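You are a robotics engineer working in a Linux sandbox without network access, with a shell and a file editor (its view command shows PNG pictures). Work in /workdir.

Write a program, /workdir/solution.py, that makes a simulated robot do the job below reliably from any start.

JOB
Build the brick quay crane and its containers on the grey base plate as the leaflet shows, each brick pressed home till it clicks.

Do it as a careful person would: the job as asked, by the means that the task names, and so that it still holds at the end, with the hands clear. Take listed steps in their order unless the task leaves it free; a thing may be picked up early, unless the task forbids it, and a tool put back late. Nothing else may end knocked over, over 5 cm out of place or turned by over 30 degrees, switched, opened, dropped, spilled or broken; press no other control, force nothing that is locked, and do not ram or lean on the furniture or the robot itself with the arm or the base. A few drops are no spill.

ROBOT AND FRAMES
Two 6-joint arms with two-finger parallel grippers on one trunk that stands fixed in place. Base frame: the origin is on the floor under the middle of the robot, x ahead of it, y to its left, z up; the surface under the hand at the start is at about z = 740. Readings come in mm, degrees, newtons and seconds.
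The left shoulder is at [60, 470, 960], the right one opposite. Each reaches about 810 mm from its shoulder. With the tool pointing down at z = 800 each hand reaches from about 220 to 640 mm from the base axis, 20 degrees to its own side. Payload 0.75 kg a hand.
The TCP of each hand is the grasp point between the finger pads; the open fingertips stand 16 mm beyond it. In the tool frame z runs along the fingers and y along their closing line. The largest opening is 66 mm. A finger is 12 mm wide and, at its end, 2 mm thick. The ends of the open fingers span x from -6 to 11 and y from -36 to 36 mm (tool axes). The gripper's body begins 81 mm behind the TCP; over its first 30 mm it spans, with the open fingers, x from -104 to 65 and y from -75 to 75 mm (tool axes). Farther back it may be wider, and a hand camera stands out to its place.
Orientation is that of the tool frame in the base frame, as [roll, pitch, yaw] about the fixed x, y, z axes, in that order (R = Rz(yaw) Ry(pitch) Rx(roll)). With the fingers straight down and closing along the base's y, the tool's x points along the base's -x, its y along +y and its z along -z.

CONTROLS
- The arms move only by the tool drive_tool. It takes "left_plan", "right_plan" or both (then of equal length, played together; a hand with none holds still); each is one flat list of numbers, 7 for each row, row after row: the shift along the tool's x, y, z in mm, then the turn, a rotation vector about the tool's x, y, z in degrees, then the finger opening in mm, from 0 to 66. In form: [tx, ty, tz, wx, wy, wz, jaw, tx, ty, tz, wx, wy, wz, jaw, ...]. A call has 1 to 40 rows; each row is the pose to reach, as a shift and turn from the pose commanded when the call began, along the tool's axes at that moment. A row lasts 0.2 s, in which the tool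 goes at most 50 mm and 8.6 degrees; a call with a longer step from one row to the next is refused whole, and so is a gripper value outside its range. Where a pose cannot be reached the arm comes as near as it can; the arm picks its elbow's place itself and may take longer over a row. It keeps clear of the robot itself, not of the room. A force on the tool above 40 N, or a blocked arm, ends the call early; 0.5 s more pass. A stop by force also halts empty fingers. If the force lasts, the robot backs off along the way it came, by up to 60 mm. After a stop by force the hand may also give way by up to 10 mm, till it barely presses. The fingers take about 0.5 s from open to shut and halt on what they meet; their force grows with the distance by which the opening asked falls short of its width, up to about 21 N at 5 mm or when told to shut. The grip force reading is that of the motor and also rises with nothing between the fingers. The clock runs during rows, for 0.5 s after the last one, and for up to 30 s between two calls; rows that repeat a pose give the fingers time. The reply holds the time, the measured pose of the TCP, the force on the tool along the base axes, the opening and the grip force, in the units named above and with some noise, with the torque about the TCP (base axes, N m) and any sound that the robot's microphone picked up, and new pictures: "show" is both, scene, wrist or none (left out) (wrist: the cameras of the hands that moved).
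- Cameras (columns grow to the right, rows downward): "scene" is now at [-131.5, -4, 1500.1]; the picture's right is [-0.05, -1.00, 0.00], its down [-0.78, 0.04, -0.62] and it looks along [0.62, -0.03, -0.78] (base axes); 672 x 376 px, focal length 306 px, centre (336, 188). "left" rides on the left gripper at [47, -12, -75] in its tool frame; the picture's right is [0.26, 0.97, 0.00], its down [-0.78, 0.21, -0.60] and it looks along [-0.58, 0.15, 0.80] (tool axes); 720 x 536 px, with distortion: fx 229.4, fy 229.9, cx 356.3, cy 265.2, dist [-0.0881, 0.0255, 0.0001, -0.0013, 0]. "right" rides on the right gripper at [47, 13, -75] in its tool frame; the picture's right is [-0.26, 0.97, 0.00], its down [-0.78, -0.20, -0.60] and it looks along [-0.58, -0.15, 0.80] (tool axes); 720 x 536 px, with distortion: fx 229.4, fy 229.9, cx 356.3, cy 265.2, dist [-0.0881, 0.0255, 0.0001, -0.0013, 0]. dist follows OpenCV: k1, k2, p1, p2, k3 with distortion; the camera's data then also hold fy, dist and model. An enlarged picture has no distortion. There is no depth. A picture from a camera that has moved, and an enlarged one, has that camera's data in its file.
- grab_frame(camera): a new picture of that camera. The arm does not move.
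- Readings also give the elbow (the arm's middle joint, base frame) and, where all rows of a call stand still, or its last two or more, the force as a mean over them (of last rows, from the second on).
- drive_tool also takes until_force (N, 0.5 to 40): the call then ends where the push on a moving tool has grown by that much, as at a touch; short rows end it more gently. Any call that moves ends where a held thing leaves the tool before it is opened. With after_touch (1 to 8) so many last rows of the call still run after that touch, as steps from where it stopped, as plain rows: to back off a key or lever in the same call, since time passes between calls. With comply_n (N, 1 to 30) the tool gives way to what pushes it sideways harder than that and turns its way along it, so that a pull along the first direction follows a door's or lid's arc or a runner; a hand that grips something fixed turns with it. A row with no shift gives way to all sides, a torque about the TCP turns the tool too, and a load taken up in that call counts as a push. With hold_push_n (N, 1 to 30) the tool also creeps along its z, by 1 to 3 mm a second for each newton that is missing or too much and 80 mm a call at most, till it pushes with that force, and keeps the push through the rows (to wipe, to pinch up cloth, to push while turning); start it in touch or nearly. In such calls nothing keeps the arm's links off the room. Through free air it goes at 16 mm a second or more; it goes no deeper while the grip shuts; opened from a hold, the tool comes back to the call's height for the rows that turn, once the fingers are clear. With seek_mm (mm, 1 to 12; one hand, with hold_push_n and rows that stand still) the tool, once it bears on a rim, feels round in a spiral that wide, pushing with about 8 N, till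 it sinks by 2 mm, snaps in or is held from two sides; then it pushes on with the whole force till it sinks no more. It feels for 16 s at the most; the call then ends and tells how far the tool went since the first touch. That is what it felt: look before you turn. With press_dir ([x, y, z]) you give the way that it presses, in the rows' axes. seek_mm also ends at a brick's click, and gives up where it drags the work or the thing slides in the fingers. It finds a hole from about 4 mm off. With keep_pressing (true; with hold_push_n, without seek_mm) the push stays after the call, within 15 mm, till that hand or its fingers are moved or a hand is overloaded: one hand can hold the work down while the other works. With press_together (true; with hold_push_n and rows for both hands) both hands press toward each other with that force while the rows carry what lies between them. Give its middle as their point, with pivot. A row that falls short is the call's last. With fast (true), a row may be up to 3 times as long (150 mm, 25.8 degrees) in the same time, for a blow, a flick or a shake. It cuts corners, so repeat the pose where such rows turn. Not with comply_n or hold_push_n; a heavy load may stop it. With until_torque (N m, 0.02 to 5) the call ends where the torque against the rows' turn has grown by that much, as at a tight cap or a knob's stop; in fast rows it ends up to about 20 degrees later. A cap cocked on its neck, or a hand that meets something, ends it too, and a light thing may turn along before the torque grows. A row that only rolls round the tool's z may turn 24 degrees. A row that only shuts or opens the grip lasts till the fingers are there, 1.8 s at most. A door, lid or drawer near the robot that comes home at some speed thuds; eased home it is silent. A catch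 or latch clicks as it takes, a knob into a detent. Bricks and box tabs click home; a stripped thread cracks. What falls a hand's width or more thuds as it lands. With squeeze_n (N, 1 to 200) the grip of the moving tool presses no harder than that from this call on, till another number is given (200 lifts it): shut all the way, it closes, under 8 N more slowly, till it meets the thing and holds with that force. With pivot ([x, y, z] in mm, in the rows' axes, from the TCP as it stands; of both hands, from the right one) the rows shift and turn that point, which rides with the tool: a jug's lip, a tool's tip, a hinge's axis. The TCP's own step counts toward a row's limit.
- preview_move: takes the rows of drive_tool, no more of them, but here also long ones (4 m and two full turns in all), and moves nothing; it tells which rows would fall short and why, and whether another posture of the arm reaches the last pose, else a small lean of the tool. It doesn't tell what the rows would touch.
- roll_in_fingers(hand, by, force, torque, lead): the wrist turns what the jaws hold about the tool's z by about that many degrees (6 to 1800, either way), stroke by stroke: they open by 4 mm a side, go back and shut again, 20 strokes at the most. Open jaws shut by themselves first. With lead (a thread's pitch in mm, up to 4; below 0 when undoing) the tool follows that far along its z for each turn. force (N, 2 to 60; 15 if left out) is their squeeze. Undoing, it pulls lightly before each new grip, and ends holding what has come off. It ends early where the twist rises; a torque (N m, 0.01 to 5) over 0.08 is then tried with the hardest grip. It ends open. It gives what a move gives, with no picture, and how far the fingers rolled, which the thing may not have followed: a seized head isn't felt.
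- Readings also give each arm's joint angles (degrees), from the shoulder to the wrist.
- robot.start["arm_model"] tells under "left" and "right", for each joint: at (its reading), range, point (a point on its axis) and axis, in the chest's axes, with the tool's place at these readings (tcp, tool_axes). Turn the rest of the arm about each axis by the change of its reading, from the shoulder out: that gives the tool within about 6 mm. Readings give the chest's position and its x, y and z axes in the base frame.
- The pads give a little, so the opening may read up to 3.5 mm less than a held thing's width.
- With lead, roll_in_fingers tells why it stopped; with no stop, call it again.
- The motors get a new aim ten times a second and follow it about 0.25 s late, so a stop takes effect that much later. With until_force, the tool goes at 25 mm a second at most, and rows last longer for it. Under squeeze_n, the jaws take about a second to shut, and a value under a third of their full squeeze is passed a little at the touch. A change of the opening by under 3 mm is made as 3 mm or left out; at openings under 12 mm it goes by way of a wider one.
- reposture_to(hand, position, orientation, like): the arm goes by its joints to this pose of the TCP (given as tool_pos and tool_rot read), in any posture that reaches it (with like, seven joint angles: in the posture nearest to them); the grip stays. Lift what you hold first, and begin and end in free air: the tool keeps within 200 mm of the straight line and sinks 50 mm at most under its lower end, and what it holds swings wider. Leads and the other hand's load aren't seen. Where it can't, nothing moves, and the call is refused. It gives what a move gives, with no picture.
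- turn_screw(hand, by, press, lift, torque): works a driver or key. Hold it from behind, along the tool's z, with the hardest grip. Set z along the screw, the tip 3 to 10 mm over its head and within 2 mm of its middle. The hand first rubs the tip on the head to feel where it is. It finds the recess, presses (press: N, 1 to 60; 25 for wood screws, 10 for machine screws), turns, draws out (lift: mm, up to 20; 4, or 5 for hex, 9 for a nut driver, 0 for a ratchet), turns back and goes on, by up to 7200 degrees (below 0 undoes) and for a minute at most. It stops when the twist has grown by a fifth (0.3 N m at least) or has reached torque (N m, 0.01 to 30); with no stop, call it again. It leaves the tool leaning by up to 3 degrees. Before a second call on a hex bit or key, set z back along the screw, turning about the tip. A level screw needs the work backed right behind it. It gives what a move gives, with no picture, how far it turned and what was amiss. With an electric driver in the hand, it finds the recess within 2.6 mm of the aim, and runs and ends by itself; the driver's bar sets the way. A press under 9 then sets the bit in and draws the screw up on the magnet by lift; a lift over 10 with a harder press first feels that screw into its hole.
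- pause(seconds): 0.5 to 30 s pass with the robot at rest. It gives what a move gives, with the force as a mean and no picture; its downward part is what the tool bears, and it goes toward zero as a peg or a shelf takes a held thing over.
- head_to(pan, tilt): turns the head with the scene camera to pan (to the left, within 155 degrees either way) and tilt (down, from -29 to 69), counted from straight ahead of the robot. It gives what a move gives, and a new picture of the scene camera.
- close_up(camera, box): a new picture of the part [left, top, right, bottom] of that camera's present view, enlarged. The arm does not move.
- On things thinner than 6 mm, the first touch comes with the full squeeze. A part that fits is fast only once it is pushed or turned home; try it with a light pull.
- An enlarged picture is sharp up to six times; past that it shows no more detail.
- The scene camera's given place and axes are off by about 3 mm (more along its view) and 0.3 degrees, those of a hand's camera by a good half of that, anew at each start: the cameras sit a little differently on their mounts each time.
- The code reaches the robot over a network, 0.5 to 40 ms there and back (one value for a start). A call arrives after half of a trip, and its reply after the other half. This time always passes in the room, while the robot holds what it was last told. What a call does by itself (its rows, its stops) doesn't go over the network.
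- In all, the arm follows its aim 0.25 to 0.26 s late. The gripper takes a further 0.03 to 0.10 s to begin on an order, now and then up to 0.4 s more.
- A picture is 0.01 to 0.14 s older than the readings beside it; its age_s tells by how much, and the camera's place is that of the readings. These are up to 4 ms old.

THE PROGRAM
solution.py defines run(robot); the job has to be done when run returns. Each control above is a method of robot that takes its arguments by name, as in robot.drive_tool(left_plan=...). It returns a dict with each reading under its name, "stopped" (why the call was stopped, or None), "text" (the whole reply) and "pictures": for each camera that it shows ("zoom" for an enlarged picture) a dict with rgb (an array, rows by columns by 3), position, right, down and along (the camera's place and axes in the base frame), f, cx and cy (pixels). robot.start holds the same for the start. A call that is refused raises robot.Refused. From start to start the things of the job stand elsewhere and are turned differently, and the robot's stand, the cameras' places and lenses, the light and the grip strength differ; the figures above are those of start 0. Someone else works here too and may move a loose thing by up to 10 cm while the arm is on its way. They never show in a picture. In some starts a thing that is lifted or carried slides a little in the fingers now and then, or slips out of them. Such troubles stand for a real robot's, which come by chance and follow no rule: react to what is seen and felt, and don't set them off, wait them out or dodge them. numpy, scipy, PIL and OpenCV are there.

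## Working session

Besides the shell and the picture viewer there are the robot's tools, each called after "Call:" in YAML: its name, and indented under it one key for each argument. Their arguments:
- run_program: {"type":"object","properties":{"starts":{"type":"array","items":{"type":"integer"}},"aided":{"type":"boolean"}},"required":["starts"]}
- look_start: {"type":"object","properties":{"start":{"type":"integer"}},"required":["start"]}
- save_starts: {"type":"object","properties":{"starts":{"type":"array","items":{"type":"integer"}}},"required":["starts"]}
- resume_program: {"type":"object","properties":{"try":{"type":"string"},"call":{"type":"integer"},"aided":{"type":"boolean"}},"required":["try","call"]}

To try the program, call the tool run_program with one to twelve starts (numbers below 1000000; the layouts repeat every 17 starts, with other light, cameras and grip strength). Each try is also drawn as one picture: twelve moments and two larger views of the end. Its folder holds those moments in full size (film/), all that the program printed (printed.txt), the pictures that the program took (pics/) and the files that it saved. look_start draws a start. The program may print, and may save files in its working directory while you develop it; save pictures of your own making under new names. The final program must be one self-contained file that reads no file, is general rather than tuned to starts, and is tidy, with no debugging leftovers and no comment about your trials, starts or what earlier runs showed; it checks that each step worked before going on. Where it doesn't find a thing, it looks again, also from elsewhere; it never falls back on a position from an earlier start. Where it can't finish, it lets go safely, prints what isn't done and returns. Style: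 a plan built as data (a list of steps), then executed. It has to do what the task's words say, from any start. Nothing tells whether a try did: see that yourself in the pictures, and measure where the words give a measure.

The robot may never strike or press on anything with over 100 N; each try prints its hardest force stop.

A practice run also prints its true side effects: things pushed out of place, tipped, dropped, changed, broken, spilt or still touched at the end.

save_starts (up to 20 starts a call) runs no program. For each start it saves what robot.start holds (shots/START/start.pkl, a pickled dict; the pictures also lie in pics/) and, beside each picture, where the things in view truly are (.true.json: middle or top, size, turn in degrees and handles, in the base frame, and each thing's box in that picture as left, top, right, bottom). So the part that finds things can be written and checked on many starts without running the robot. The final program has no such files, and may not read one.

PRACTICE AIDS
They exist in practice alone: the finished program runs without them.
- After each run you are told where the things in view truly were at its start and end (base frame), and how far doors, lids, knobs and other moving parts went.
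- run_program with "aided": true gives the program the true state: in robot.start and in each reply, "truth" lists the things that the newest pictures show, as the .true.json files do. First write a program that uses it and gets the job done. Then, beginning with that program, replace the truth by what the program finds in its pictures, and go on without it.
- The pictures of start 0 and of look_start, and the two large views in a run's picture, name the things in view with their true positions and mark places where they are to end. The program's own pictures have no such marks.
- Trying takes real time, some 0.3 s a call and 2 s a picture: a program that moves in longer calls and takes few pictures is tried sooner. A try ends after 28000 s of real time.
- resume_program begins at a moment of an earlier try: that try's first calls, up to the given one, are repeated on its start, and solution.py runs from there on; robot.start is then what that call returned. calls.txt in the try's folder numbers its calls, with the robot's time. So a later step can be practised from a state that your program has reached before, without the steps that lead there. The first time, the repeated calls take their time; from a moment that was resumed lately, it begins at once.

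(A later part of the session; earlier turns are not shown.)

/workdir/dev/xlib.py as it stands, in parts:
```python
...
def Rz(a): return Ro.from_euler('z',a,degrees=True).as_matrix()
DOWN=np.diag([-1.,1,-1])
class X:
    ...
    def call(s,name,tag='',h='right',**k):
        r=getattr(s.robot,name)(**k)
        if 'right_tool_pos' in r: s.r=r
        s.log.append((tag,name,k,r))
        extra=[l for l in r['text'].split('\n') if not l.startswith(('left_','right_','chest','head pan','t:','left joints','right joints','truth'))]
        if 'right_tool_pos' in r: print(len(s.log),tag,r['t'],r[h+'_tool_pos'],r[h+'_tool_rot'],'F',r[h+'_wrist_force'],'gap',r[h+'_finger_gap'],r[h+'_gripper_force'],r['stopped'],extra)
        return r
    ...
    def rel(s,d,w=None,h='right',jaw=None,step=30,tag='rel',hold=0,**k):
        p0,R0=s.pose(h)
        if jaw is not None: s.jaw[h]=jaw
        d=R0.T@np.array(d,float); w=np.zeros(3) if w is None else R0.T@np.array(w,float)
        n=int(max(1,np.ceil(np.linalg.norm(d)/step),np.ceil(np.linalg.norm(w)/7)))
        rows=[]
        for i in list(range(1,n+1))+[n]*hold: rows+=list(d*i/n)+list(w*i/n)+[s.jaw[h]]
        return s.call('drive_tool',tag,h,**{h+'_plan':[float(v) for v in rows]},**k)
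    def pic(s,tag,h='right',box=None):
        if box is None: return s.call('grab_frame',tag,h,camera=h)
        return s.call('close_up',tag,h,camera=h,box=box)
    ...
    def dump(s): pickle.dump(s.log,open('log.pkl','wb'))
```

```bash
cd /workdir; d=$(ls -d runs/* | tail -1); echo $d; cat $d/printed.txt | cut -c1-420
```

```text
runs/005_start0
1 go 2.6 [483.4, -276.1, 884.9] [179.7, 0.6, -126.1] F [1.7, 1.1, 4.0] gap 66.0 0.1 None []
2 go 3.4 [482.4, -277.0, 880.2] [179.7, 0.3, -126.2] F [1.9, 0.5, 4.8] gap 66.0 0.1 None []
4 go 4.6 [481.3, -276.5, 812.0] [-179.8, 0.2, -125.8] F [1.9, 0.0, 3.9] gap 66.0 0.0 None []
5 go 5.3 [480.9, -277.0, 807.6] [-179.9, -0.1, -125.8] F [-2.8, -0.9, 4.1] gap 66.0 0.1 None []
8 go 6.4 [482.6, -276.2, 775.6] [-179.9, -0.2, -125.9] F [1.1, 0.1, 4.2] gap 66.0 0.0 None []
9 touch 9.2 [482.2, -276.7, 756.3] [180.0, -0.4, -126.0] F [-2.4, -2.0, 1.4] gap 65.9 0.1 stopped in row 11 (right hand): the force on the tool changed by as much as was asked; the commanded pose now lies on the row's line, as far along as the tool got ["stopped in row 11 (right hand): the force on the tool changed by as much as was asked; the commanded pose now lies on the row's line, as far along as the tool got"]
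11 go 10.0 [480.5, -277.5, 756.7] [179.6, -0.7, -126.0] F [11.9, 5.8, -5.9] gap 66.0 0.0 None []
12 go 10.8 [480.8, -277.2, 761.8] [179.7, -0.3, -126.0] F [11.6, 5.0, -7.4] gap 66.0 0.0 None []
13 close 12.3 [479.5, -277.6, 762.0] [179.7, -0.2, -126.0] F [12.8, 5.9, -0.6] gap 30.6 20.7 None []
    truth blue two-by-four brick [481.0, -277.0, 752.0] 54.0 0 [740.0, 763.0]
15 lift 13.3 [478.0, -278.2, 819.2] [179.6, -0.4, -126.0] F [-0.1, 0.0, -7.0] gap 30.6 20.8 None []
    truth blue two-by-four brick [479.0, -278.0, 809.0] 53.0 0 [798.0, 821.0]
18 go 15.4 [377.5, -129.3, 829.8] [-178.7, 0.3, -97.2] F [-7.3, -7.3, -0.6] gap 30.6 20.8 None []
19 go 16.4 [377.1, -129.3, 792.2] [179.9, -0.5, -96.9] F [-7.8, -7.4, 3.7] gap 30.6 21.2 None []
20 go 17.1 [379.1, -126.2, 791.6] [-179.6, 0.4, -96.8] F [-0.8, -0.5, 3.9] gap 30.6 21.3 None []
target [ 376.4 -128.7    0. ]
    truth grey base plate [414.0, -85.0, 745.0] 83.0 0 [740.0, 751.0]
    truth blue two-by-four brick [380.0, -126.0, 781.0] 83.0 1 [769.0, 794.0]
23 rel 18.0 [375.7, -130.2, 786.7] [-179.9, 0.0, -96.8] F [5.0, 4.9, -1.2] gap 30.6 20.6 None []
    truth grey base plate [414.0, -85.0, 745.0] 83.0 0 [740.0, 751.0]
    truth blue two-by-four brick [377.0, -130.0, 776.0] 83.0 0 [764.0, 788.0]
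25 rel 18.8 [375.6, -130.3, 786.5] [-179.9, 0.0, -96.8] F [4.4, 4.5, -0.8] gap 30.6 20.5 None []
    truth grey base plate [414.0, -85.0, 745.0] 83.0 0 [740.0, 751.0]
    truth blue two-by-four brick [377.0, -130.0, 776.0] 83.0 0 [764.0, 788.0]
27 touch 20.4 [376.3, -128.8, 784.8] [-179.8, 0.5, -96.8] F [2.4, 1.2, -1.7] gap 30.6 20.9 stopped in row 5 (right hand): the force on the tool changed by as much as was asked; the commanded pose now lies on the row's line, as far along as the tool got ["stopped in row 5 (right hand): the force on the tool changed by as much as was asked; the commanded pose now lies on the row's line, as far along as the tool got"]
    truth grey base plate [414.0, -85.0, 745.0] 83.0 0 [740.0, 751.0]
    truth blue two-by-four brick [377.0, -128.0, 775.0] 83.0 1 [762.0, 787.0]
29 seek 38.9 [373.2, -123.4, 771.6] [-179.3, 1.2, -97.2] F [-7.0, -9.8, 14.8] gap 30.6 21.6 None ['the right tool went since the first touch: [-4.8, 3.5, -0.7]']
    truth grey base plate [410.0, -80.0, 745.0] 83.0 0 [740.0, 751.0]
    truth blue two-by-four brick [374.0, -123.0, 762.0] 82.0 0 [751.0, 774.0]
31 open 41.1 [374.0, -122.8, 772.1] [-179.2, 1.4, -97.2] F [5.1, 5.7, 0.9] gap 44.6 0.0 None []
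32 rel 42.0 [367.3, -127.9, 800.9] [179.4, -0.6, -97.2] F [0.4, 0.3, -6.5] gap 44.6 0.1 None []
    truth grey base plate [409.0, -80.0, 745.0] 83.0 0 [740.0, 751.0]
    truth blue two-by-four brick [372.0, -122.0, 762.0] 82.0 0 [750.0, 774.0]
```

```bash
cd /workdir; cat > dev/mont.py <<'EOF'
import cv2,numpy as np
def mont(ims,cols,path='/tmp/a.png',size=None,labels=None,rgb=True):
    size=size or (ims[0].shape[1],ims[0].shape[0])
    out=[]
    for i,m in enumerate(ims):
        if m.ndim==2: m=np.dstack([m]*3)
        m=cv2.resize(np.ascontiguousarray(m[:,:,::-1] if rgb else m),size,interpolation=cv2.INTER_AREA if size[0]<m.shape[1] else cv2.INTER_CUBIC)
        if labels: cv2.putText(m,str(labels[i]),(4,16),0,0.5,(0,0,0),3); cv2.putText(m,str(labels[i]),(4,16),0,0.5,(0,255,255),1)
        out.append(m)
    while len(out)%cols: out.append(out[0]*0)
    cv2.imwrite(path,np.vstack([np.hstack(out[i:i+cols]) for i in range(0,len(out),cols)]))
EOF
python3 -c "
import sys; sys.path.insert(0,'dev')
from mont import *
import pickle
L=pickle.load(open('runs/005_start0/log.pkl','rb'))
P=[(t,list(r['pictures'].values())[0]) for t,n,k,r in L if r.get('pictures')]
print([t for t,p in P])
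sel=[0,1,2,4,6,7,8,12,13]
mont([P[i][1]['rgb'] for i in sel],3,size=(660,491),labels=[P[i][0] for i in sel])
"
```

```text
['hi', 'mid', 'midz', 'touch', 'closed', 'held', 'heldz', 'over', 'overz', 'over', 'over', 'touch', 'seek', 'done']
```

View /tmp/a.png

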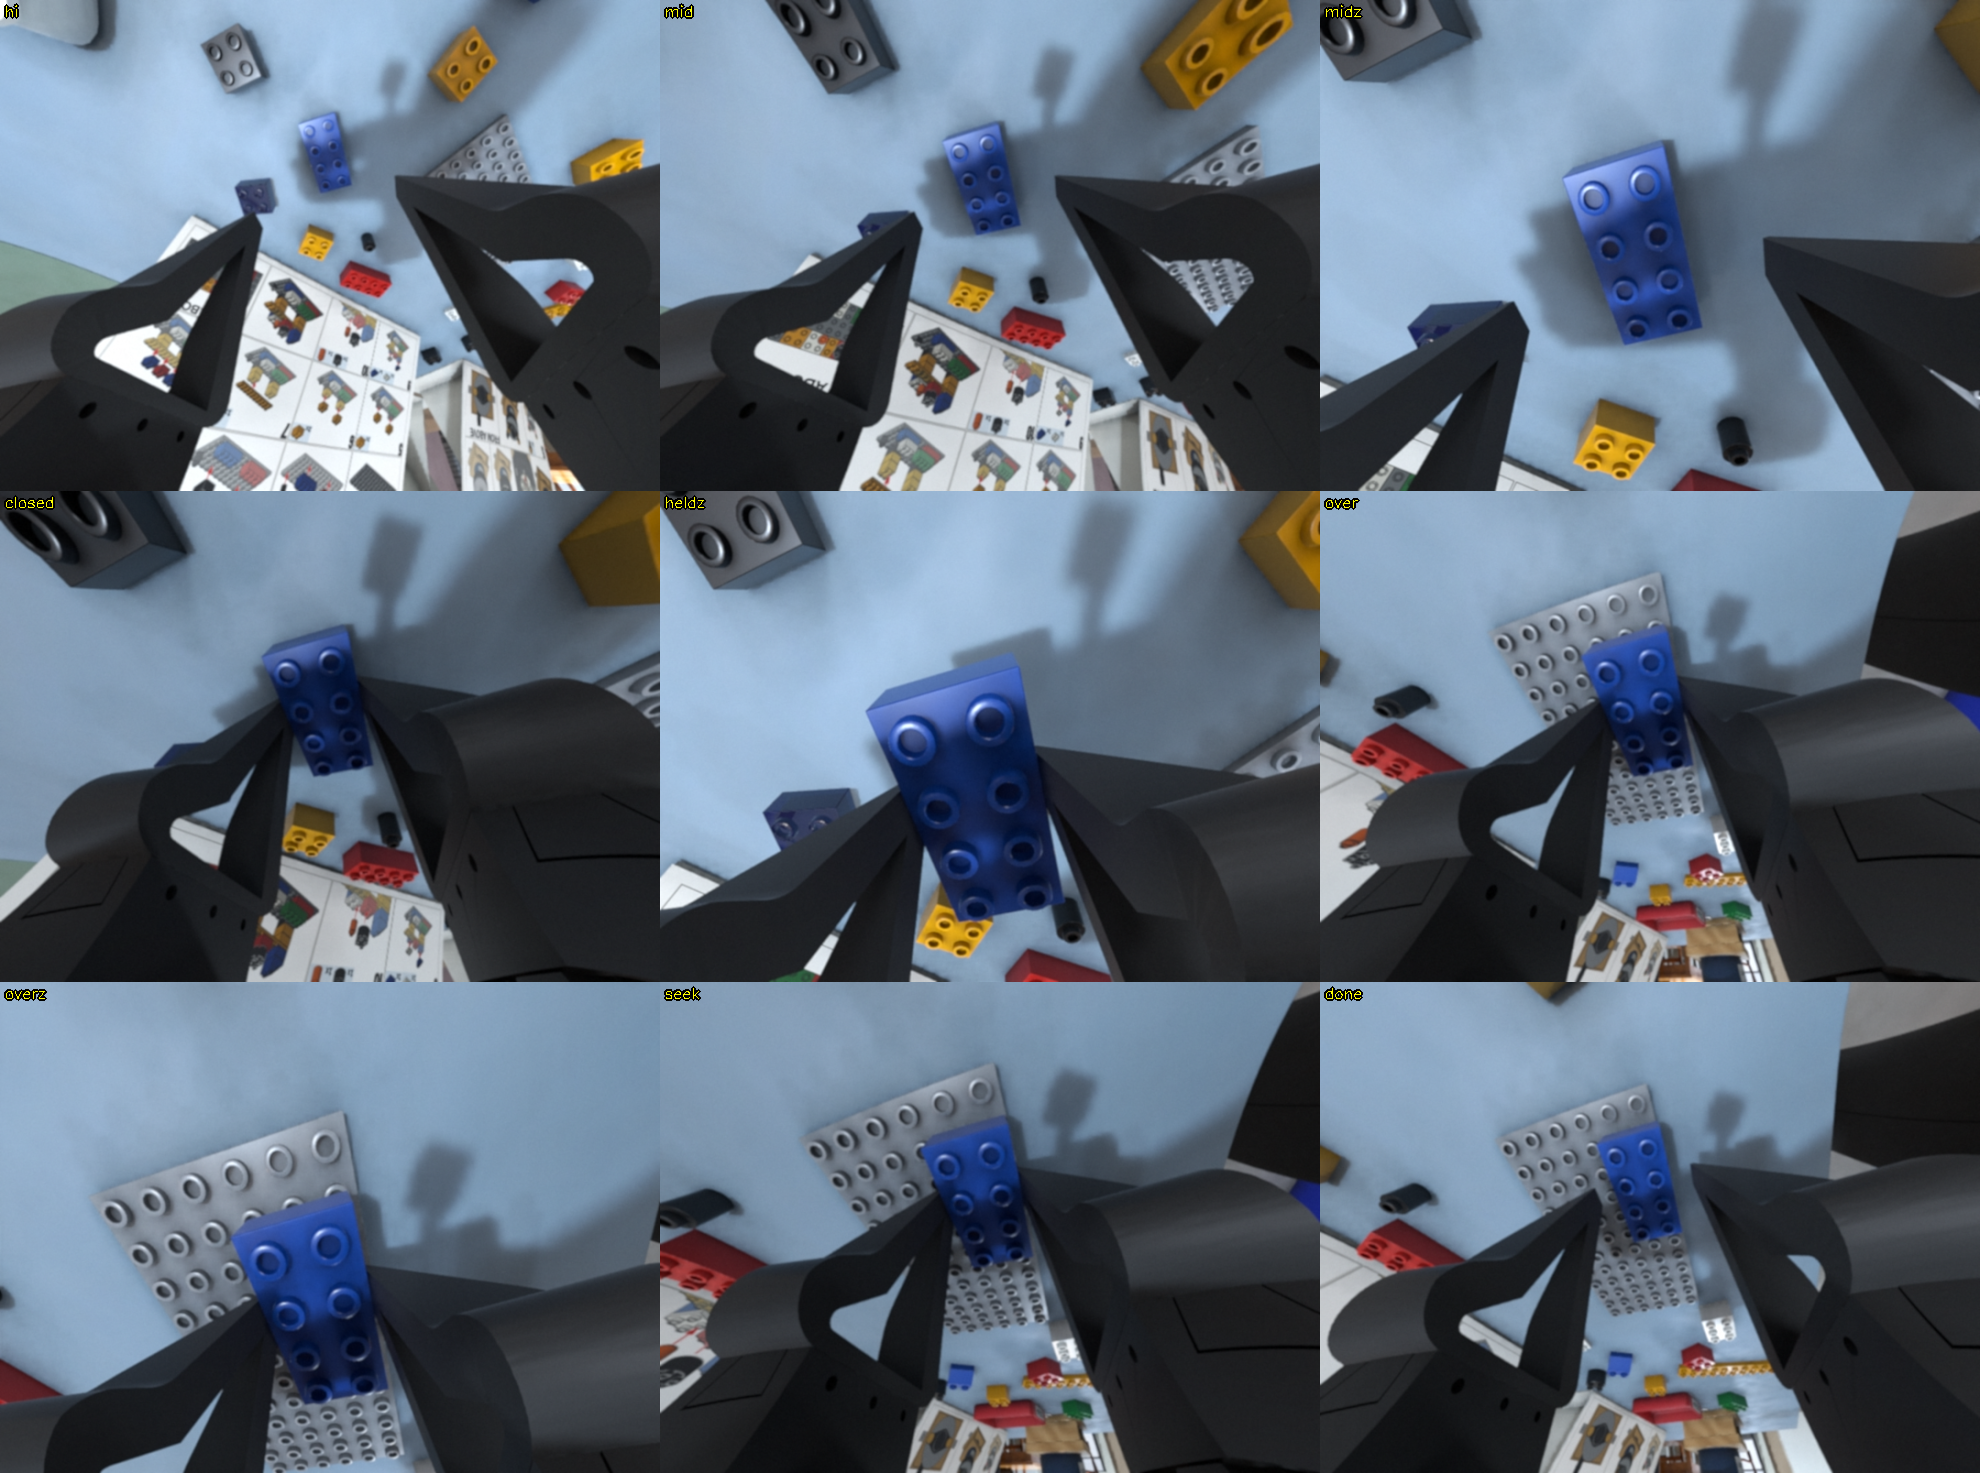

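```bash
cd /workdir; cat > dev/kin0.py <<'EOF'
class Kin:
    def __init__(s, model, chest):
        pts=np.array(model['point'])+chest; ax=np.array(model['axis']); at=np.array(model['at'])
        s.S=pts[1]; s.L1=np.linalg.norm(pts[3]-pts[1]); s.L2=np.linalg.norm(pts[5]-pts[3]); s.L3=np.linalg.norm(np.array(model['tcp'])+chest-pts[5])
    def fk(s,q):
        a=Ro.from_euler('ZY',[q[0],q[1]],degrees=True).as_matrix()
        b=a@Ro.from_euler('Y',q[2],degrees=True).as_matrix()
        c=b@Ro.from_euler('ZYZ',q[3:6],degrees=True).as_matrix()
        return s.S+s.L1*a[:,2]+s.L2*b[:,2]+s.L3*c[:,2], c
    def ik(s,p,R):
        w=p-s.L3*R[:,2]-s.S; d=np.linalg.norm(w)
        el=np.arccos(np.clip((d*d-s.L1**2-s.L2**2)/(2*s.L1*s.L2),-1,1))
        sh=np.arctan2(np.hypot(w[0],w[1]),w[2])-np.arctan2(s.L2*np.sin(el),s.L1+s.L2*np.cos(el))
        az=np.arctan2(w[1],w[0])
        b=Ro.from_euler('ZY',[az,sh+el]).as_matrix()
        return np.degrees(np.r_[az,sh,el,Ro.from_matrix(b.T@R).as_euler('ZYZ')])
EOF
cat > dev/e2.py <<'EOF'
def run(robot):
    x=X(robot); K=Kin(robot.start['arm_model']['right'],np.array([0,0,960.]))
    cmd=[None]
    def rep(p,R):
        x.call('reposture_to','rep',hand='right',position=[float(v) for v in p],orientation=[float(v) for v in Ro.from_matrix(R).as_euler('xyz',degrees=True)])
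        cmd[0]=(np.array(p,float),R)
    def goq(q,tag,hold=1):
        p,R=K.fk(q); p0,R0=cmd[0]
        row=list(R0.T@(p-p0))+list(Ro.from_matrix(R0.T@R).as_rotvec(degrees=True))+[x.jaw['right']]
        r=robot.drive_tool(right_plan=[float(v) for v in row]*(1+hold)); cmd[0]=(p,R); x.r=r
        z=robot.close_up(camera='right',box=[120,0,600,357])
        x.log.append((tag,'q',q,dict(r,pictures=z['pictures'])))
    try:
        x.rel([0,0,0],jaw=32)
        R=Rz(83)@DOWN
        rep([390,-200,900],R); rep([385,-60,790],R)
        q0=K.ik(*cmd[0]); print(q0)
        st=np.array([.1,.1,.2,.3,.3,.3])
        for k in list(range(0,9))+list(range(7,-9,-1))+list(range(-7,9)):
            goq(q0+k*st,'step')
        for i in range(3):
            goq(q0+k*st,'creep',hold=10)
        for b in ([240,60,360,149],[300,180,420,269],[150,100,270,189],[300,280,420,369]): x.pic('z6',box=b)
        for j in (66,48,16,0):
            x.rel([0,0,0],jaw=j,hold=2); x.pic('jaw%d'%j)
    finally: x.dump()
EOF
cat dev/xlib.py dev/kin0.py dev/e2.py > solution.py; python3 -c "
exec(open('solution.py').read())
d=pickle.load(open('shots/0/start.pkl','rb'))
np.set_printoptions(precision=2)
for h in ('left','right'):
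    K=Kin(d['arm_model'][h],np.array([0,0,960.])); print(K.L1,K.L2,K.L3)
    R=Ro.from_euler('xyz',d[h+'_tool_rot'],degrees=True).as_matrix()
    q=K.ik(np.array(d[h+'_tool_pos']),R); print(q,d[h+'_joint angles'],K.fk(q)[0])
for t,n,k,r in pickle.load(open('runs/005_start0/log.pkl','rb'))[::6]:
    if 'right_tool_pos' in r: print(K.ik(np.array(r['right_tool_pos']),Ro.from_euler('xyz',r['right_tool_rot'],degrees=True).as_matrix()),r['right_joint angles'])
"
```

```text
305.87861971703734 300.03994734035 199.72105547487982
[-37.94   6.96  84.84   0.17  88.96 -37.84] [37.9, -4.2, 0.0, 96.0, -0.1, 89.0, 37.8] [ 324.   264.9 1054.5]
305.82004512457974 300.07933950873723 199.73209556803837
[55.53 44.75 40.09  0.04 96.16 55.33] [55.5, 33.6, 0.0, 51.2, 0.0, 96.3, 55.3] [ 348.9  -48.9 1004.5]
[ 24.37  37.91  74.97   0.61  66.75 -29.77] [24.4, 26.7, 0.0, 86.1, 0.6, 66.9, -29.8]
[ 24.57  50.02  80.45   0.21  49.85 -29.57] [24.6, 38.9, 0.0, 91.6, 0.2, 50.0, -29.6]
[ 47.15  47.12  78.82  -0.26  54.52 -35.8 ] [47.1, 35.9, 0.0, 90.0, -0.3, 54.6, -35.8]
[ 47.14  47.22  79.98  -0.1   52.73 -36.  ] [47.1, 36.0, 0.0, 91.2, -0.1, 52.7, -36.0]
[ 47.81  48.79  80.43   0.19  49.17 -35.1 ] [47.8, 37.6, 0.0, 91.6, 0.2, 49.3, -35.2]
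```

Call:
run_program:
  starts: [0]

```text
start 0: the program ran to its end; ended at 61 s after 103 calls; force stops 0; side effects: none; picture: runs/006_start0/film.png
truly, at the start (base frame, mm): grey base plate middle [414.0, -85.0, 745.0], turned 83.0 degrees; red two-by-four brick middle [579.0, -135.0, 752.0], turned -77.0 degrees; blue two-by-four brick middle [482.0, -277.0, 752.0], turned 54.0 degrees; black round brick middle [531.0, -177.0, 752.0], turned 23.0 degrees; black two-by-two brick middle [655.0, 137.0, 752.0], turned -104.0 degrees; black two-by-two brick middle [471.0, -374.0, 752.0], turned 148.0 degrees; green two-by-four brick middle [392.0, 388.0, 752.0], turned 113.0 degrees; white two-by-three brick middle [362.0, 62.0, 752.0], turned 87.0 degrees; yellow two-by-two brick middle [498.0, 221.0, 752.0], turned -7.0 degrees; yellow two-by-two brick middle [316.0, -56.0, 752.0], turned -11.0 degrees; yellow two-by-two brick middle [570.0, -225.0, 752.0], turned -77.0 degrees; yellow two-by-two brick middle [366.0, -236.0, 752.0], turned 3.0 degrees; yellow two-by-ten building plate middle [374.0, 222.0, 745.0], turned -21.0 degrees; blue two-by-two brick middle [302.0, -243.0, 752.0], turned 19.0 degrees; red two-by-two brick middle [405.0, 141.0, 752.0], turned -156.0 degrees; clear blue two-by-two brick middle [561.0, -309.0, 752.0], turned -47.0 degrees
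truly, at the end (base frame, mm): grey base plate middle [414.0, -85.0, 745.0], turned 83.0 degrees; red two-by-four brick middle [579.0, -135.0, 752.0], turned -77.0 degrees; blue two-by-four brick middle [482.0, -277.0, 752.0], turned 54.0 degrees; black round brick middle [531.0, -177.0, 752.0], turned 23.0 degrees; black two-by-two brick middle [655.0, 137.0, 752.0], turned -104.0 degrees; black two-by-two brick middle [471.0, -374.0, 752.0], turned 148.0 degrees; green two-by-four brick middle [392.0, 388.0, 752.0], turned 113.0 degrees; white two-by-three brick middle [362.0, 62.0, 752.0], turned 87.0 degrees; yellow two-by-two brick middle [498.0, 221.0, 752.0], turned -7.0 degrees; yellow two-by-two brick middle [310.0, -55.0, 752.0], turned -15.0 degrees; yellow two-by-two brick middle [366.0, -236.0, 752.0], turned 3.0 degrees; yellow two-by-ten building plate middle [374.0, 222.0, 745.0], turned -21.0 degrees; blue two-by-two brick middle [302.0, -243.0, 752.0], turned 19.0 degrees; red two-by-two brick middle [405.0, 141.0, 752.0], turned -156.0 degrees; clear blue two-by-two brick middle [561.0, -309.0, 752.0], turned -47.0 degrees; blue two-by-two sloped brick middle [514.0, 119.0, 752.0], turned -125.0 degrees
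1 rel 1.0 [348.6, -49.3, 1004.5] [-179.1, -0.7, -179.8] F [-8.0, -10.0, -4.3] gap 32.0 0.1 None []
2 rep 3.0 [387.5, -201.7, 886.7] [178.7, -1.4, -97.3] F [9.9, 8.7, -1.8] gap 32.0 0.1 None []
3 rep 4.3 [379.5, -64.8, 783.5] [179.3, -1.2, -97.0] F [-8.2, -9.6, 4.2] gap 32.0 0.0 None []
[ 51.6  56.9  60.3   0.   62.8 -31.4]
52 rel 56.4 [359.8, -71.3, 771.4] [175.5, -4.2, -99.7] F [0.5, 1.0, 0.6] gap 66.0 0.0 None []
54 rel 57.8 [359.4, -70.2, 771.3] [175.3, -4.0, -99.6] F [3.5, 4.3, -0.1] gap 48.0 0.0 None []
56 rel 59.2 [359.9, -70.6, 771.3] [175.5, -4.1, -99.6] F [1.0, 0.6, -0.7] gap 16.0 0.0 None []
58 rel 60.6 [359.2, -71.1, 771.4] [175.4, -4.3, -99.6] F [-5.9, -7.7, 1.1] gap 0.0 16.4 None []
```

```bash
cd /workdir; d=$(ls -d runs/* | tail -1); echo $d; cat $d/printed.txt | cut -c1-300
```

```text
runs/006_start0
1 rel 1.0 [348.6, -49.3, 1004.5] [-179.1, -0.7, -179.8] F [-8.0, -10.0, -4.3] gap 32.0 0.1 None []
2 rep 3.0 [387.5, -201.7, 886.7] [178.7, -1.4, -97.3] F [9.9, 8.7, -1.8] gap 32.0 0.1 None []
3 rep 4.3 [379.5, -64.8, 783.5] [179.3, -1.2, -97.0] F [-8.2, -9.6, 4.2] gap 32.0 0.0 None []
[ 51.6  56.9  60.3   0.   62.8 -31.4]
52 rel 56.4 [359.8, -71.3, 771.4] [175.5, -4.2, -99.7] F [0.5, 1.0, 0.6] gap 66.0 0.0 None []
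54 rel 57.8 [359.4, -70.2, 771.3] [175.3, -4.0, -99.6] F [3.5, 4.3, -0.1] gap 48.0 0.0 None []
56 rel 59.2 [359.9, -70.6, 771.3] [175.5, -4.1, -99.6] F [1.0, 0.6, -0.7] gap 16.0 0.0 None []
58 rel 60.6 [359.2, -71.1, 771.4] [175.4, -4.3, -99.6] F [-5.9, -7.7, 1.1] gap 0.0 16.4 None []
```

```bash
cd /workdir; python3 -c "
exec(open('solution.py').read())
d=pickle.load(open('shots/0/start.pkl','rb'))
np.set_printoptions(precision=2,floatmode='fixed',sign=' ')
K=Kin(d['arm_model']['right'],np.array([0,0,960.]))
L=pickle.load(open('runs/006_start0/log.pkl','rb'))
A=[];B=[]
for t,n,k,r in L:
    if n=='q':
        p=r['pictures']['zoom']; R=Ro.from_euler('xyz',r['right_tool_rot'],degrees=True).as_matrix()
        A.append(R.T@np.array([p['right'],p['down'],p['along']]).T); B.append(R.T@(p['position']-r['right_tool_pos']))
Rm=Ro.from_matrix(A).mean().as_matrix(); tm=np.mean(B,0); print(tm,np.std(B,0))
for t,n,k,r in L:
    if n=='q':
        p=r['pictures']['zoom']; R=np.array([p['right'],p['down'],p['along']]).T@Rm.T; pos=p['position']-R@tm
        q=K.ik(pos,R); print(t,'%.1f'%k[0],q-k,pos-K.fk(k)[0],r['right_wrist_force'])
"
```

```text
[ 46.69  11.68 -76.17] [ 0.12  0.17  0.14]
step 51.6 [ 0.15  0.25  0.98 -0.04  0.13  0.16] [-5.31 -4.74 -6.74] [-7.2, -10.6, 4.1]
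step 51.7 [ 0.05  0.40  0.66  0.11 -0.17 -0.12] [-3.46 -3.08 -6.62] [-7.3, -9.1, 1.7]
step 51.8 [-0.06  0.34  0.51 -0.07 -0.31 -0.09] [-1.26 -2.83 -5.39] [-4.1, -6.3, 2.4]
step 51.9 [-0.16  0.48  0.47 -0.10  0.17 -0.16] [-1.60 -4.93 -6.35] [-3.7, -4.9, 3.8]
step 52.0 [-0.09  0.40  0.40 -0.23 -0.07  0.03] [-0.91 -3.59 -5.33] [-4.3, -6.8, 2.9]
step 52.1 [-0.14  0.46  0.23  0.17 -0.11 -0.25] [-0.90 -2.38 -5.09] [1.4, 2.4, 2.4]
step 52.2 [-0.08  0.51  0.07 -0.11 -0.16  0.12] [-0.08 -1.83 -4.85] [-2.8, -3.8, 2.8]
step 52.3 [-0.07  0.52 -0.03 -0.13  0.17 -0.11] [-0.48 -2.27 -4.44] [-2.9, -3.7, 2.4]
step 52.4 [-0.13  0.42  0.33 -0.17 -0.21 -0.08] [-0.29 -3.14 -5.21] [3.3, 3.9, 2.1]
step 52.3 [-0.03  0.52  0.53  0.13  0.09  0.22] [-3.32 -4.04 -6.84] [-6.3, -8.7, 2.9]
step 52.2 [ 0.07  0.67  0.37  0.18  0.06 -0.03] [-3.75 -2.89 -7.46] [-0.8, -1.3, 2.2]
step 52.1 [ 0.18  0.79  0.30  0.12  0.32  0.31] [-4.89 -3.10 -8.22] [-1.8, -3.3, 2.0]
step 52.0 [ 0.17  0.84  0.61  0.07  0.05  0.13] [ -5.35  -4.13 -10.14] [-1.1, -1.3, -0.3]
step 51.9 [ 0.21  0.94  0.71  0.02  0.24  0.11] [ -6.50  -5.19 -11.49] [-4.5, -5.1, 0.3]
step 51.8 [ 0.02  1.02  0.76  0.30  0.23  0.19] [ -6.15  -6.05 -12.51] [-3.3, -3.7, 0.2]
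step 51.7 [ 0.10  1.10  0.60  0.07 -0.09  0.25] [ -4.98  -4.56 -12.68] [-0.3, 0.7, -0.4]
step 51.6 [ 0.19  1.25  0.39  0.10  0.29  0.27] [ -6.01  -4.38 -13.05] [-2.0, -3.0, -1.1]
step 51.5 [-0.01  1.35  0.68  0.10  0.14 -0.03] [ -5.60  -6.61 -15.40] [-0.7, -2.0, -2.3]
step 51.4 [ 0.09  1.43  0.83 -0.11  0.06  0.22] [ -6.28  -7.14 -16.96] [2.5, 2.4, -3.0]
step 51.3 [ 0.19  1.53  0.76 -0.24  0.30  0.37] [ -7.07  -7.30 -17.60] [-1.7, -2.6, -2.6]
step 51.2 [ 0.18  1.57  0.96 -0.02 -0.04  0.14] [ -7.59  -6.98 -19.03] [-1.6, -0.6, -3.9]
step 51.1 [ 0.15  1.71  1.00  0.21 -0.07  0.41] [ -8.31  -7.05 -20.56] [-0.1, -0.3, -3.5]
step 51.0 [ 0.07  1.84  0.65  0.20  0.17  0.12] [ -7.17  -6.79 -20.28] [2.5, 3.5, -4.2]
step 50.9 [ 0.09  1.88  0.62  0.17  0.24 -0.00] [ -7.32  -6.82 -20.68] [-0.7, -0.8, -4.6]
step 50.8 [ 0.09  2.03  0.38  0.27  0.54 -0.27] [ -7.53  -6.66 -21.09] [1.0, 1.0, -4.6]
step 50.9 [-0.01  1.93  0.30 -0.20 -0.00 -0.01] [ -4.02  -6.13 -19.53] [11.2, 14.2, -5.2]
step 51.0 [-0.11  1.82  0.30 -0.09  0.12 -0.09] [ -3.67  -6.62 -18.41] [3.4, 3.8, -5.5]
step 51.1 [-0.15  1.73  0.06 -0.03  0.11 -0.10] [ -2.52  -5.49 -16.43] [8.2, 10.3, -4.2]
step 51.2 [-0.16  1.60  0.13 -0.01 -0.21 -0.09] [ -1.82  -4.71 -15.46] [7.6, 10.8, -3.8]
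step 51.3 [-0.07  1.54 -0.08 -0.28  0.03  0.02] [ -1.53  -4.26 -13.86] [3.5, 4.9, -3.2]
step 51.4 [-0.18  1.45 -0.28 -0.07  0.12 -0.15] [ -0.53  -3.60 -12.04] [3.9, 5.5, -2.2]
step 51.5 [-0.22  1.33  0.22  0.14 -0.26 -0.18] [ -1.54  -4.48 -13.21] [3.9, 4.4, -2.6]
step 51.6 [-0.16  1.24  0.31 -0.19 -0.37 -0.32] [ -1.13  -4.68 -12.74] [3.3, 2.8, -2.1]
step 51.7 [-0.15  1.12  0.17  0.00 -0.02 -0.13] [ -1.67  -4.31 -10.93] [-0.1, -0.7, -0.8]
step 51.8 [-0.21  1.02  0.31  0.14 -0.28 -0.33] [ -1.38  -4.12 -10.63] [5.5, 6.9, -0.7]
step 51.9 [-0.11  0.95  0.25 -0.16 -0.45  0.08] [-0.60 -3.25 -9.69] [4.2, 5.6, -0.4]
step 52.0 [-0.10  0.84  0.34 -0.34 -0.27 -0.21] [-0.79 -4.20 -9.09] [5.2, 5.6, -1.0]
step 52.1 [-0.13  0.73  0.13 -0.13 -0.04 -0.00] [-0.54 -3.29 -7.04] [0.7, 0.5, 0.2]
step 52.2 [-0.08  0.62  0.04 -0.09 -0.03 -0.09] [-0.54 -2.28 -5.69] [-2.0, -1.7, 2.0]
step 52.3 [-0.11  0.54  0.11 -0.12 -0.07  0.04] [-0.26 -2.54 -5.28] [0.3, -0.7, 0.9]
step 52.4 [-0.11  0.46  0.20 -0.07  0.22  0.01] [-1.20 -3.45 -4.81] [-6.4, -7.0, 3.1]
creep 52.4 [-0.11  0.46  0.20 -0.06  0.23  0.01] [-1.20 -3.46 -4.81] [-5.7, -6.5, 2.2]
creep 52.4 [-0.11  0.46  0.20 -0.06  0.23  0.01] [-1.20 -3.46 -4.81] [-5.9, -7.6, 2.8]
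creep 52.4 [-0.11  0.46  0.20 -0.06  0.23  0.01] [-1.20 -3.46 -4.81] [-6.5, -8.7, 2.4]
```

```bash
cd /workdir
python3 -c "
import sys; sys.path.insert(0,'dev')
from mont import *
import pickle
L=pickle.load(open('runs/006_start0/log.pkl','rb'))
P=[(t,list(r['pictures'].values())[0]) for t,n,k,r in L if r.get('pictures')]
sel=[-9,-8,-7,-6,-4,-1]
mont([P[i][1]['rgb'] for i in sel],3,size=(660,491),labels=[P[i][0] for i in sel])
"
```

```text
(no output)
```

View /tmp/a.png

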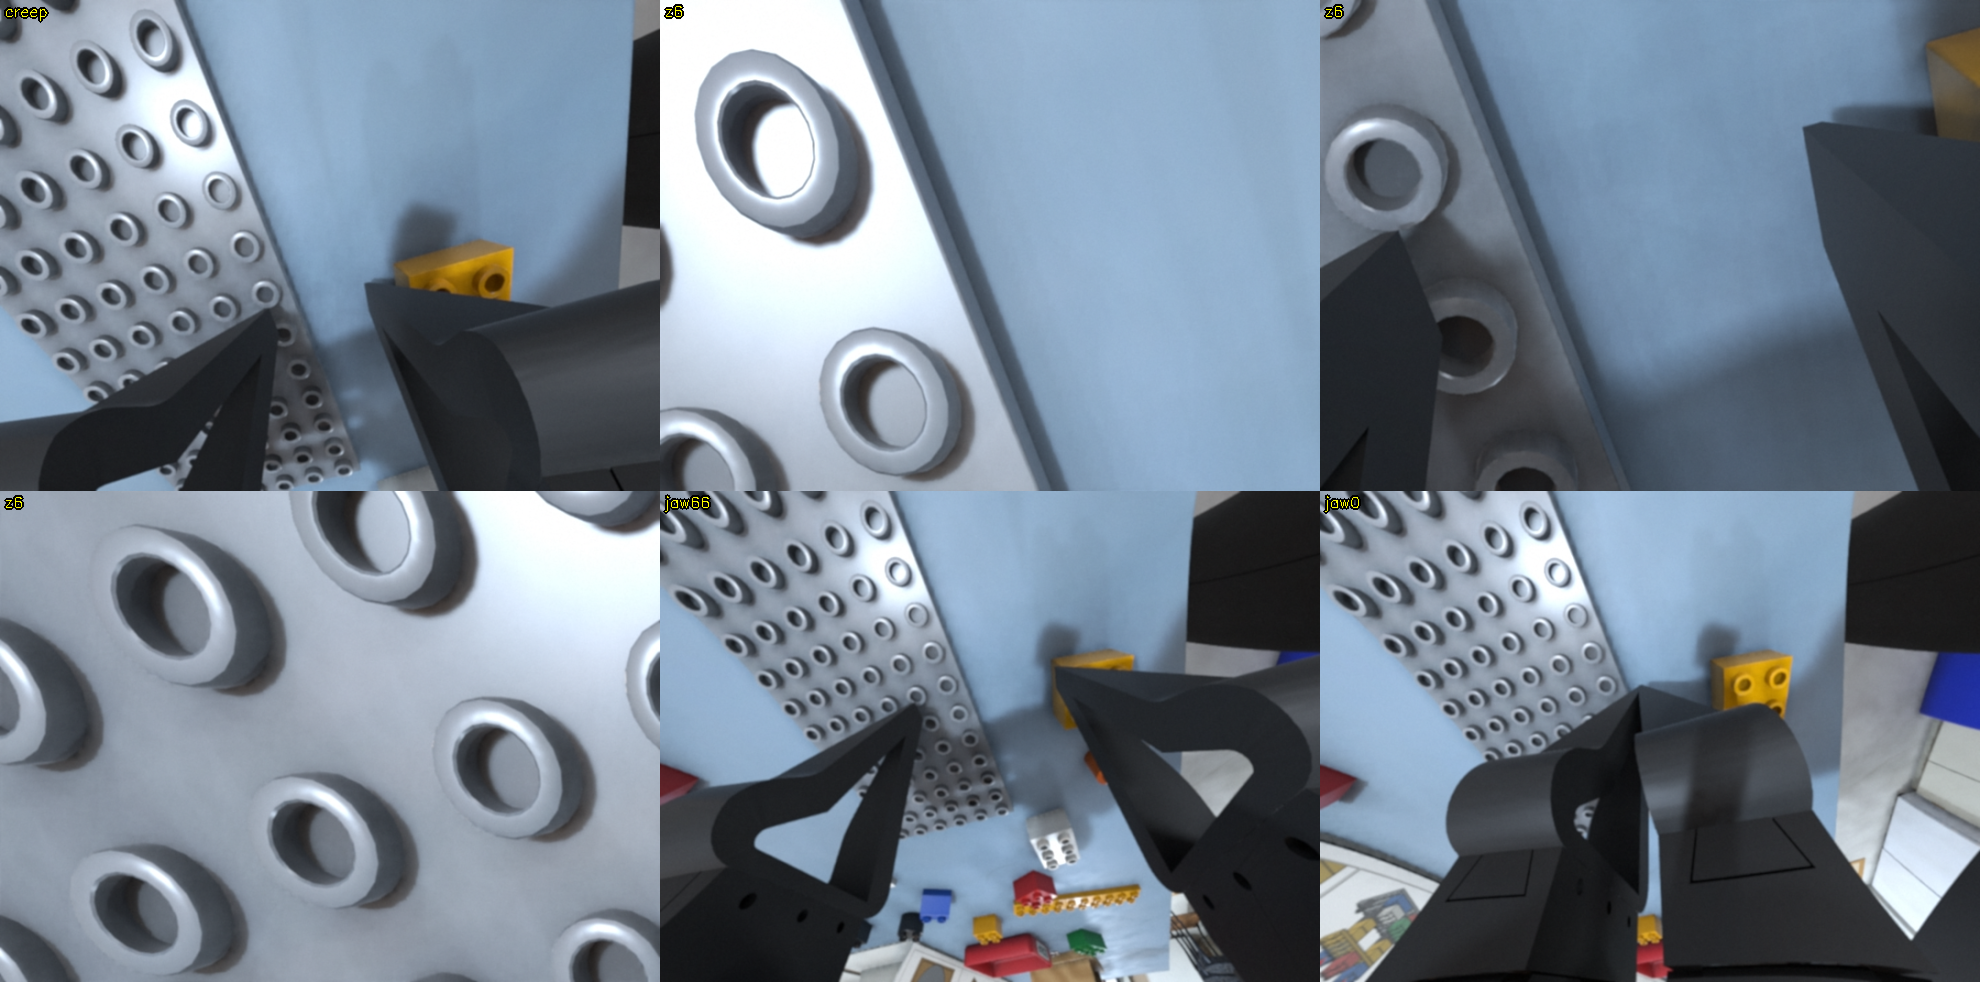

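```bash
cd /workdir; python3 -c "
exec(open('solution.py').read())
d=pickle.load(open('shots/0/start.pkl','rb'))
np.set_printoptions(precision=2,floatmode='fixed',sign=' ')
K=Kin(d['arm_model']['right'],np.array([0,0,960.]))
L=pickle.load(open('runs/006_start0/log.pkl','rb'))
A=[];B=[]
for t,n,k,r in L:
    if n=='q':
        p=r['pictures']['zoom']; R=Ro.from_euler('xyz',r['right_tool_rot'],degrees=True).as_matrix()
        A.append(R.T@np.array([p['right'],p['down'],p['along']]).T); B.append(R.T@(p['position']-r['right_tool_pos']))
Rm=Ro.from_matrix(A).mean().as_matrix(); tm=np.mean(B,0)
for t,n,k,r in L[:30]:
    if n=='q':
        p=r['pictures']['zoom']; R=np.array([p['right'],p['down'],p['along']]).T@Rm.T; pos=p['position']-R@tm
        q=K.ik(pos,R); J=[]
        for j in range(6):
            e=np.zeros(6); e[j]=0.01; p1,R1=K.fk(q+e); J.append(np.r_[(p1-pos)/1000,Ro.from_matrix(R1@R.T).as_rotvec()]/np.radians(.01))
        print(q-k,np.array(J)@np.r_[r['right_wrist_force'],r['right_wrist_torque']])
"
```

```text
[ 0.15  0.25  0.98 -0.04  0.13  0.16] [-0.89 -0.04  3.13 -0.72  2.39 -0.54]
[ 0.05  0.40  0.66  0.11 -0.17 -0.12] [ 0.23  1.07  3.43  0.20  2.20  0.20]
[-0.06  0.34  0.51 -0.07 -0.31 -0.09] [-0.37 -0.32  1.53 -0.32  1.09 -0.18]
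[-0.16  0.48  0.47 -0.10  0.17 -0.16] [ 0.25 -0.50  1.48  0.05  1.58  0.13]
[-0.09  0.40  0.40 -0.23 -0.07  0.03] [-0.24 -0.25  1.81 -0.18  1.40 -0.01]
[-0.14  0.46  0.23  0.17 -0.11 -0.25] [ 0.21 -1.57 -1.39  0.14 -0.36  0.03]
[-0.08  0.51  0.07 -0.11 -0.16  0.12] [ 0.08 -0.78  0.71  0.02  0.75  0.01]
[-0.07  0.52 -0.03 -0.13  0.17 -0.11] [ 0.20 -0.34  1.04 -0.00  0.96  0.06]
[-0.13  0.42  0.33 -0.17 -0.21 -0.08] [ 0.26 -1.49 -1.77  0.18 -0.45  0.26]
[-0.03  0.52  0.53  0.13  0.09  0.22] [ 0.66  1.22  3.71  0.49  2.83  0.62]
[ 0.07  0.67  0.37  0.18  0.06 -0.03] [-0.00 -0.42  0.39  0.12  0.74  0.16]
[ 0.18  0.79  0.30  0.12  0.32  0.31] [-0.27  0.00  1.12 -0.02  1.09  0.02]
[ 0.17  0.84  0.61  0.07  0.05  0.13] [ 0.12  0.92  1.12  0.24  0.79  0.18]
[ 0.21  0.94  0.71  0.02  0.24  0.11] [ 0.10  1.34  2.51  0.14  1.58  0.02]
[ 0.02  1.02  0.76  0.30  0.23  0.19] [ 0.04  1.08  1.94  0.16  1.25  0.09]
[ 0.10  1.10  0.60  0.07 -0.09  0.25] [ 0.30  0.41  0.25  0.24  0.20  0.07]
[ 0.19  1.25  0.39  0.10  0.29  0.27] [ 0.01  1.45  1.74  0.25  0.93  0.24]
[-0.01  1.35  0.68  0.10  0.14 -0.03] [-0.27  1.83  1.56  0.05  0.66  0.11]
[ 0.09  1.43  0.83 -0.11  0.06  0.22] [-0.21  1.35  0.02  0.13 -0.27  0.14]
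[ 0.19  1.53  0.76 -0.24  0.30  0.37] [-0.28  2.09  1.92 -0.05  0.79 -0.01]
[ 0.18  1.57  0.96 -0.02 -0.04  0.14] [ 0.36  2.44  1.66  0.26  0.42  0.08]
[ 0.15  1.71  1.00  0.21 -0.07  0.41] [-0.12  2.20  1.34  0.13  0.38  0.13]
[ 0.07  1.84  0.65  0.20  0.17  0.12] [ 0.27  1.89  0.11  0.16 -0.40  0.15]
[ 0.09  1.88  0.62  0.17  0.24 -0.00] [ 0.02  2.58  1.56  0.19  0.19  0.07]
[ 0.09  2.03  0.38  0.27  0.54 -0.27] [-0.22  2.35  0.93  0.01 -0.10 -0.05]
[-0.01  1.93  0.30 -0.20 -0.00 -0.01] [ 0.59  0.24 -4.03  0.44 -2.93  0.37]
[-0.11  1.82  0.30 -0.09  0.12 -0.09] [-0.19  1.53 -0.72 -0.36 -1.48 -0.30]
```

```bash
cd /workdir; cat > dev/e3.py <<'EOF'
def run(robot):
    x=X(robot); K=Kin(robot.start['arm_model']['right'],np.array([0,0,960.]))
    cmd=[None]; qq=[None]
    def rep(p,R):
        x.call('reposture_to','rep',hand='right',position=[float(v) for v in p],orientation=[float(v) for v in Ro.from_matrix(R).as_euler('xyz',degrees=True)])
        cmd[0]=(np.array(p,float),R); qq[0]=K.ik(*cmd[0])
    def goq(q,tag,n=1,hold=1):
        p0,R0=cmd[0]; rows=[]
        for i in list(range(1,n+1))+[n]*hold:
            p,R=K.fk(qq[0]+(q-qq[0])*i/n)
            rows+=list(R0.T@(p-p0))+list(Ro.from_matrix(R0.T@R).as_rotvec(degrees=True))+[x.jaw['right']]
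        r=robot.drive_tool(right_plan=[float(v) for v in rows]); cmd[0]=(p,R); x.r=r; qq[0]=q
        z=robot.close_up(camera='right',box=[120,0,600,357])
        x.log.append((tag,'q',q,dict(r,pictures=z['pictures'])))
    try:
        x.rel([0,0,0],jaw=66)
        R=Rz(86)@DOWN
        rep([390,-200,900],R); rep([405,-60,815],R)
        q0=K.ik(*cmd[0]); I=np.eye(6)
        goq(q0,'init')
        for j,A,s in ((0,1,.04),(2,2,.08),(3,2,.1),(4,2,.1),(1,3,.08)):
            for i in range(3):
                goq(q0-A*I[j],'back%d'%j,n=2); goq(q0+i*s*I[j],'fore%d'%j,n=2)
            for i in range(3,12): goq(q0+i*s*I[j],'small%d'%j)
            q0=qq[0]
        p,R=K.fk(q0)
        for i in range(4):
            goq(K.ik(p+[0,0,40],R),'up',n=2); goq(K.ik(p+[.3*i,0,0],R),'down',n=4)
    finally: x.dump()
EOF
cat dev/xlib.py dev/kin0.py dev/e3.py > solution.py; cat > dev/a3.py <<'EOF'
import sys
exec(open('dev/xlib.py').read()); exec(open('dev/kin0.py').read())
d=pickle.load(open('shots/0/start.pkl','rb'))
np.set_printoptions(precision=2,floatmode='fixed',sign=' ')
K=Kin(d['arm_model']['right'],np.array([0,0,960.]))
L=pickle.load(open(sys.argv[1]+'/log.pkl','rb'))
A=[];B=[]
for t,n,k,r in L:
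    if n=='q':
        p=r['pictures']['zoom']; R=Ro.from_euler('xyz',r['right_tool_rot'],degrees=True).as_matrix()
        A.append(R.T@np.array([p['right'],p['down'],p['along']]).T); B.append(R.T@(p['position']-r['right_tool_pos']))
Rm=Ro.from_matrix(A).mean().as_matrix(); tm=np.mean(B,0); print(tm,Ro.from_matrix(Rm).as_rotvec(degrees=True))
q0=None
for t,n,k,r in L:
    if n=='q':
        p=r['pictures']['zoom']; R=np.array([p['right'],p['down'],p['along']]).T@Rm.T; pos=p['position']-R@tm
        q=K.ik(pos,R)
        if q0 is None: q0=q
        print('%-6s'%t,' '.join('%4d'%v for v in np.round((q-k)*100)),'|',' '.join('%4d'%v for v in np.round((q-q0)*100)),'|',*r['right_wrist_force']); q0=q
EOF
```

```text
(no output)
```

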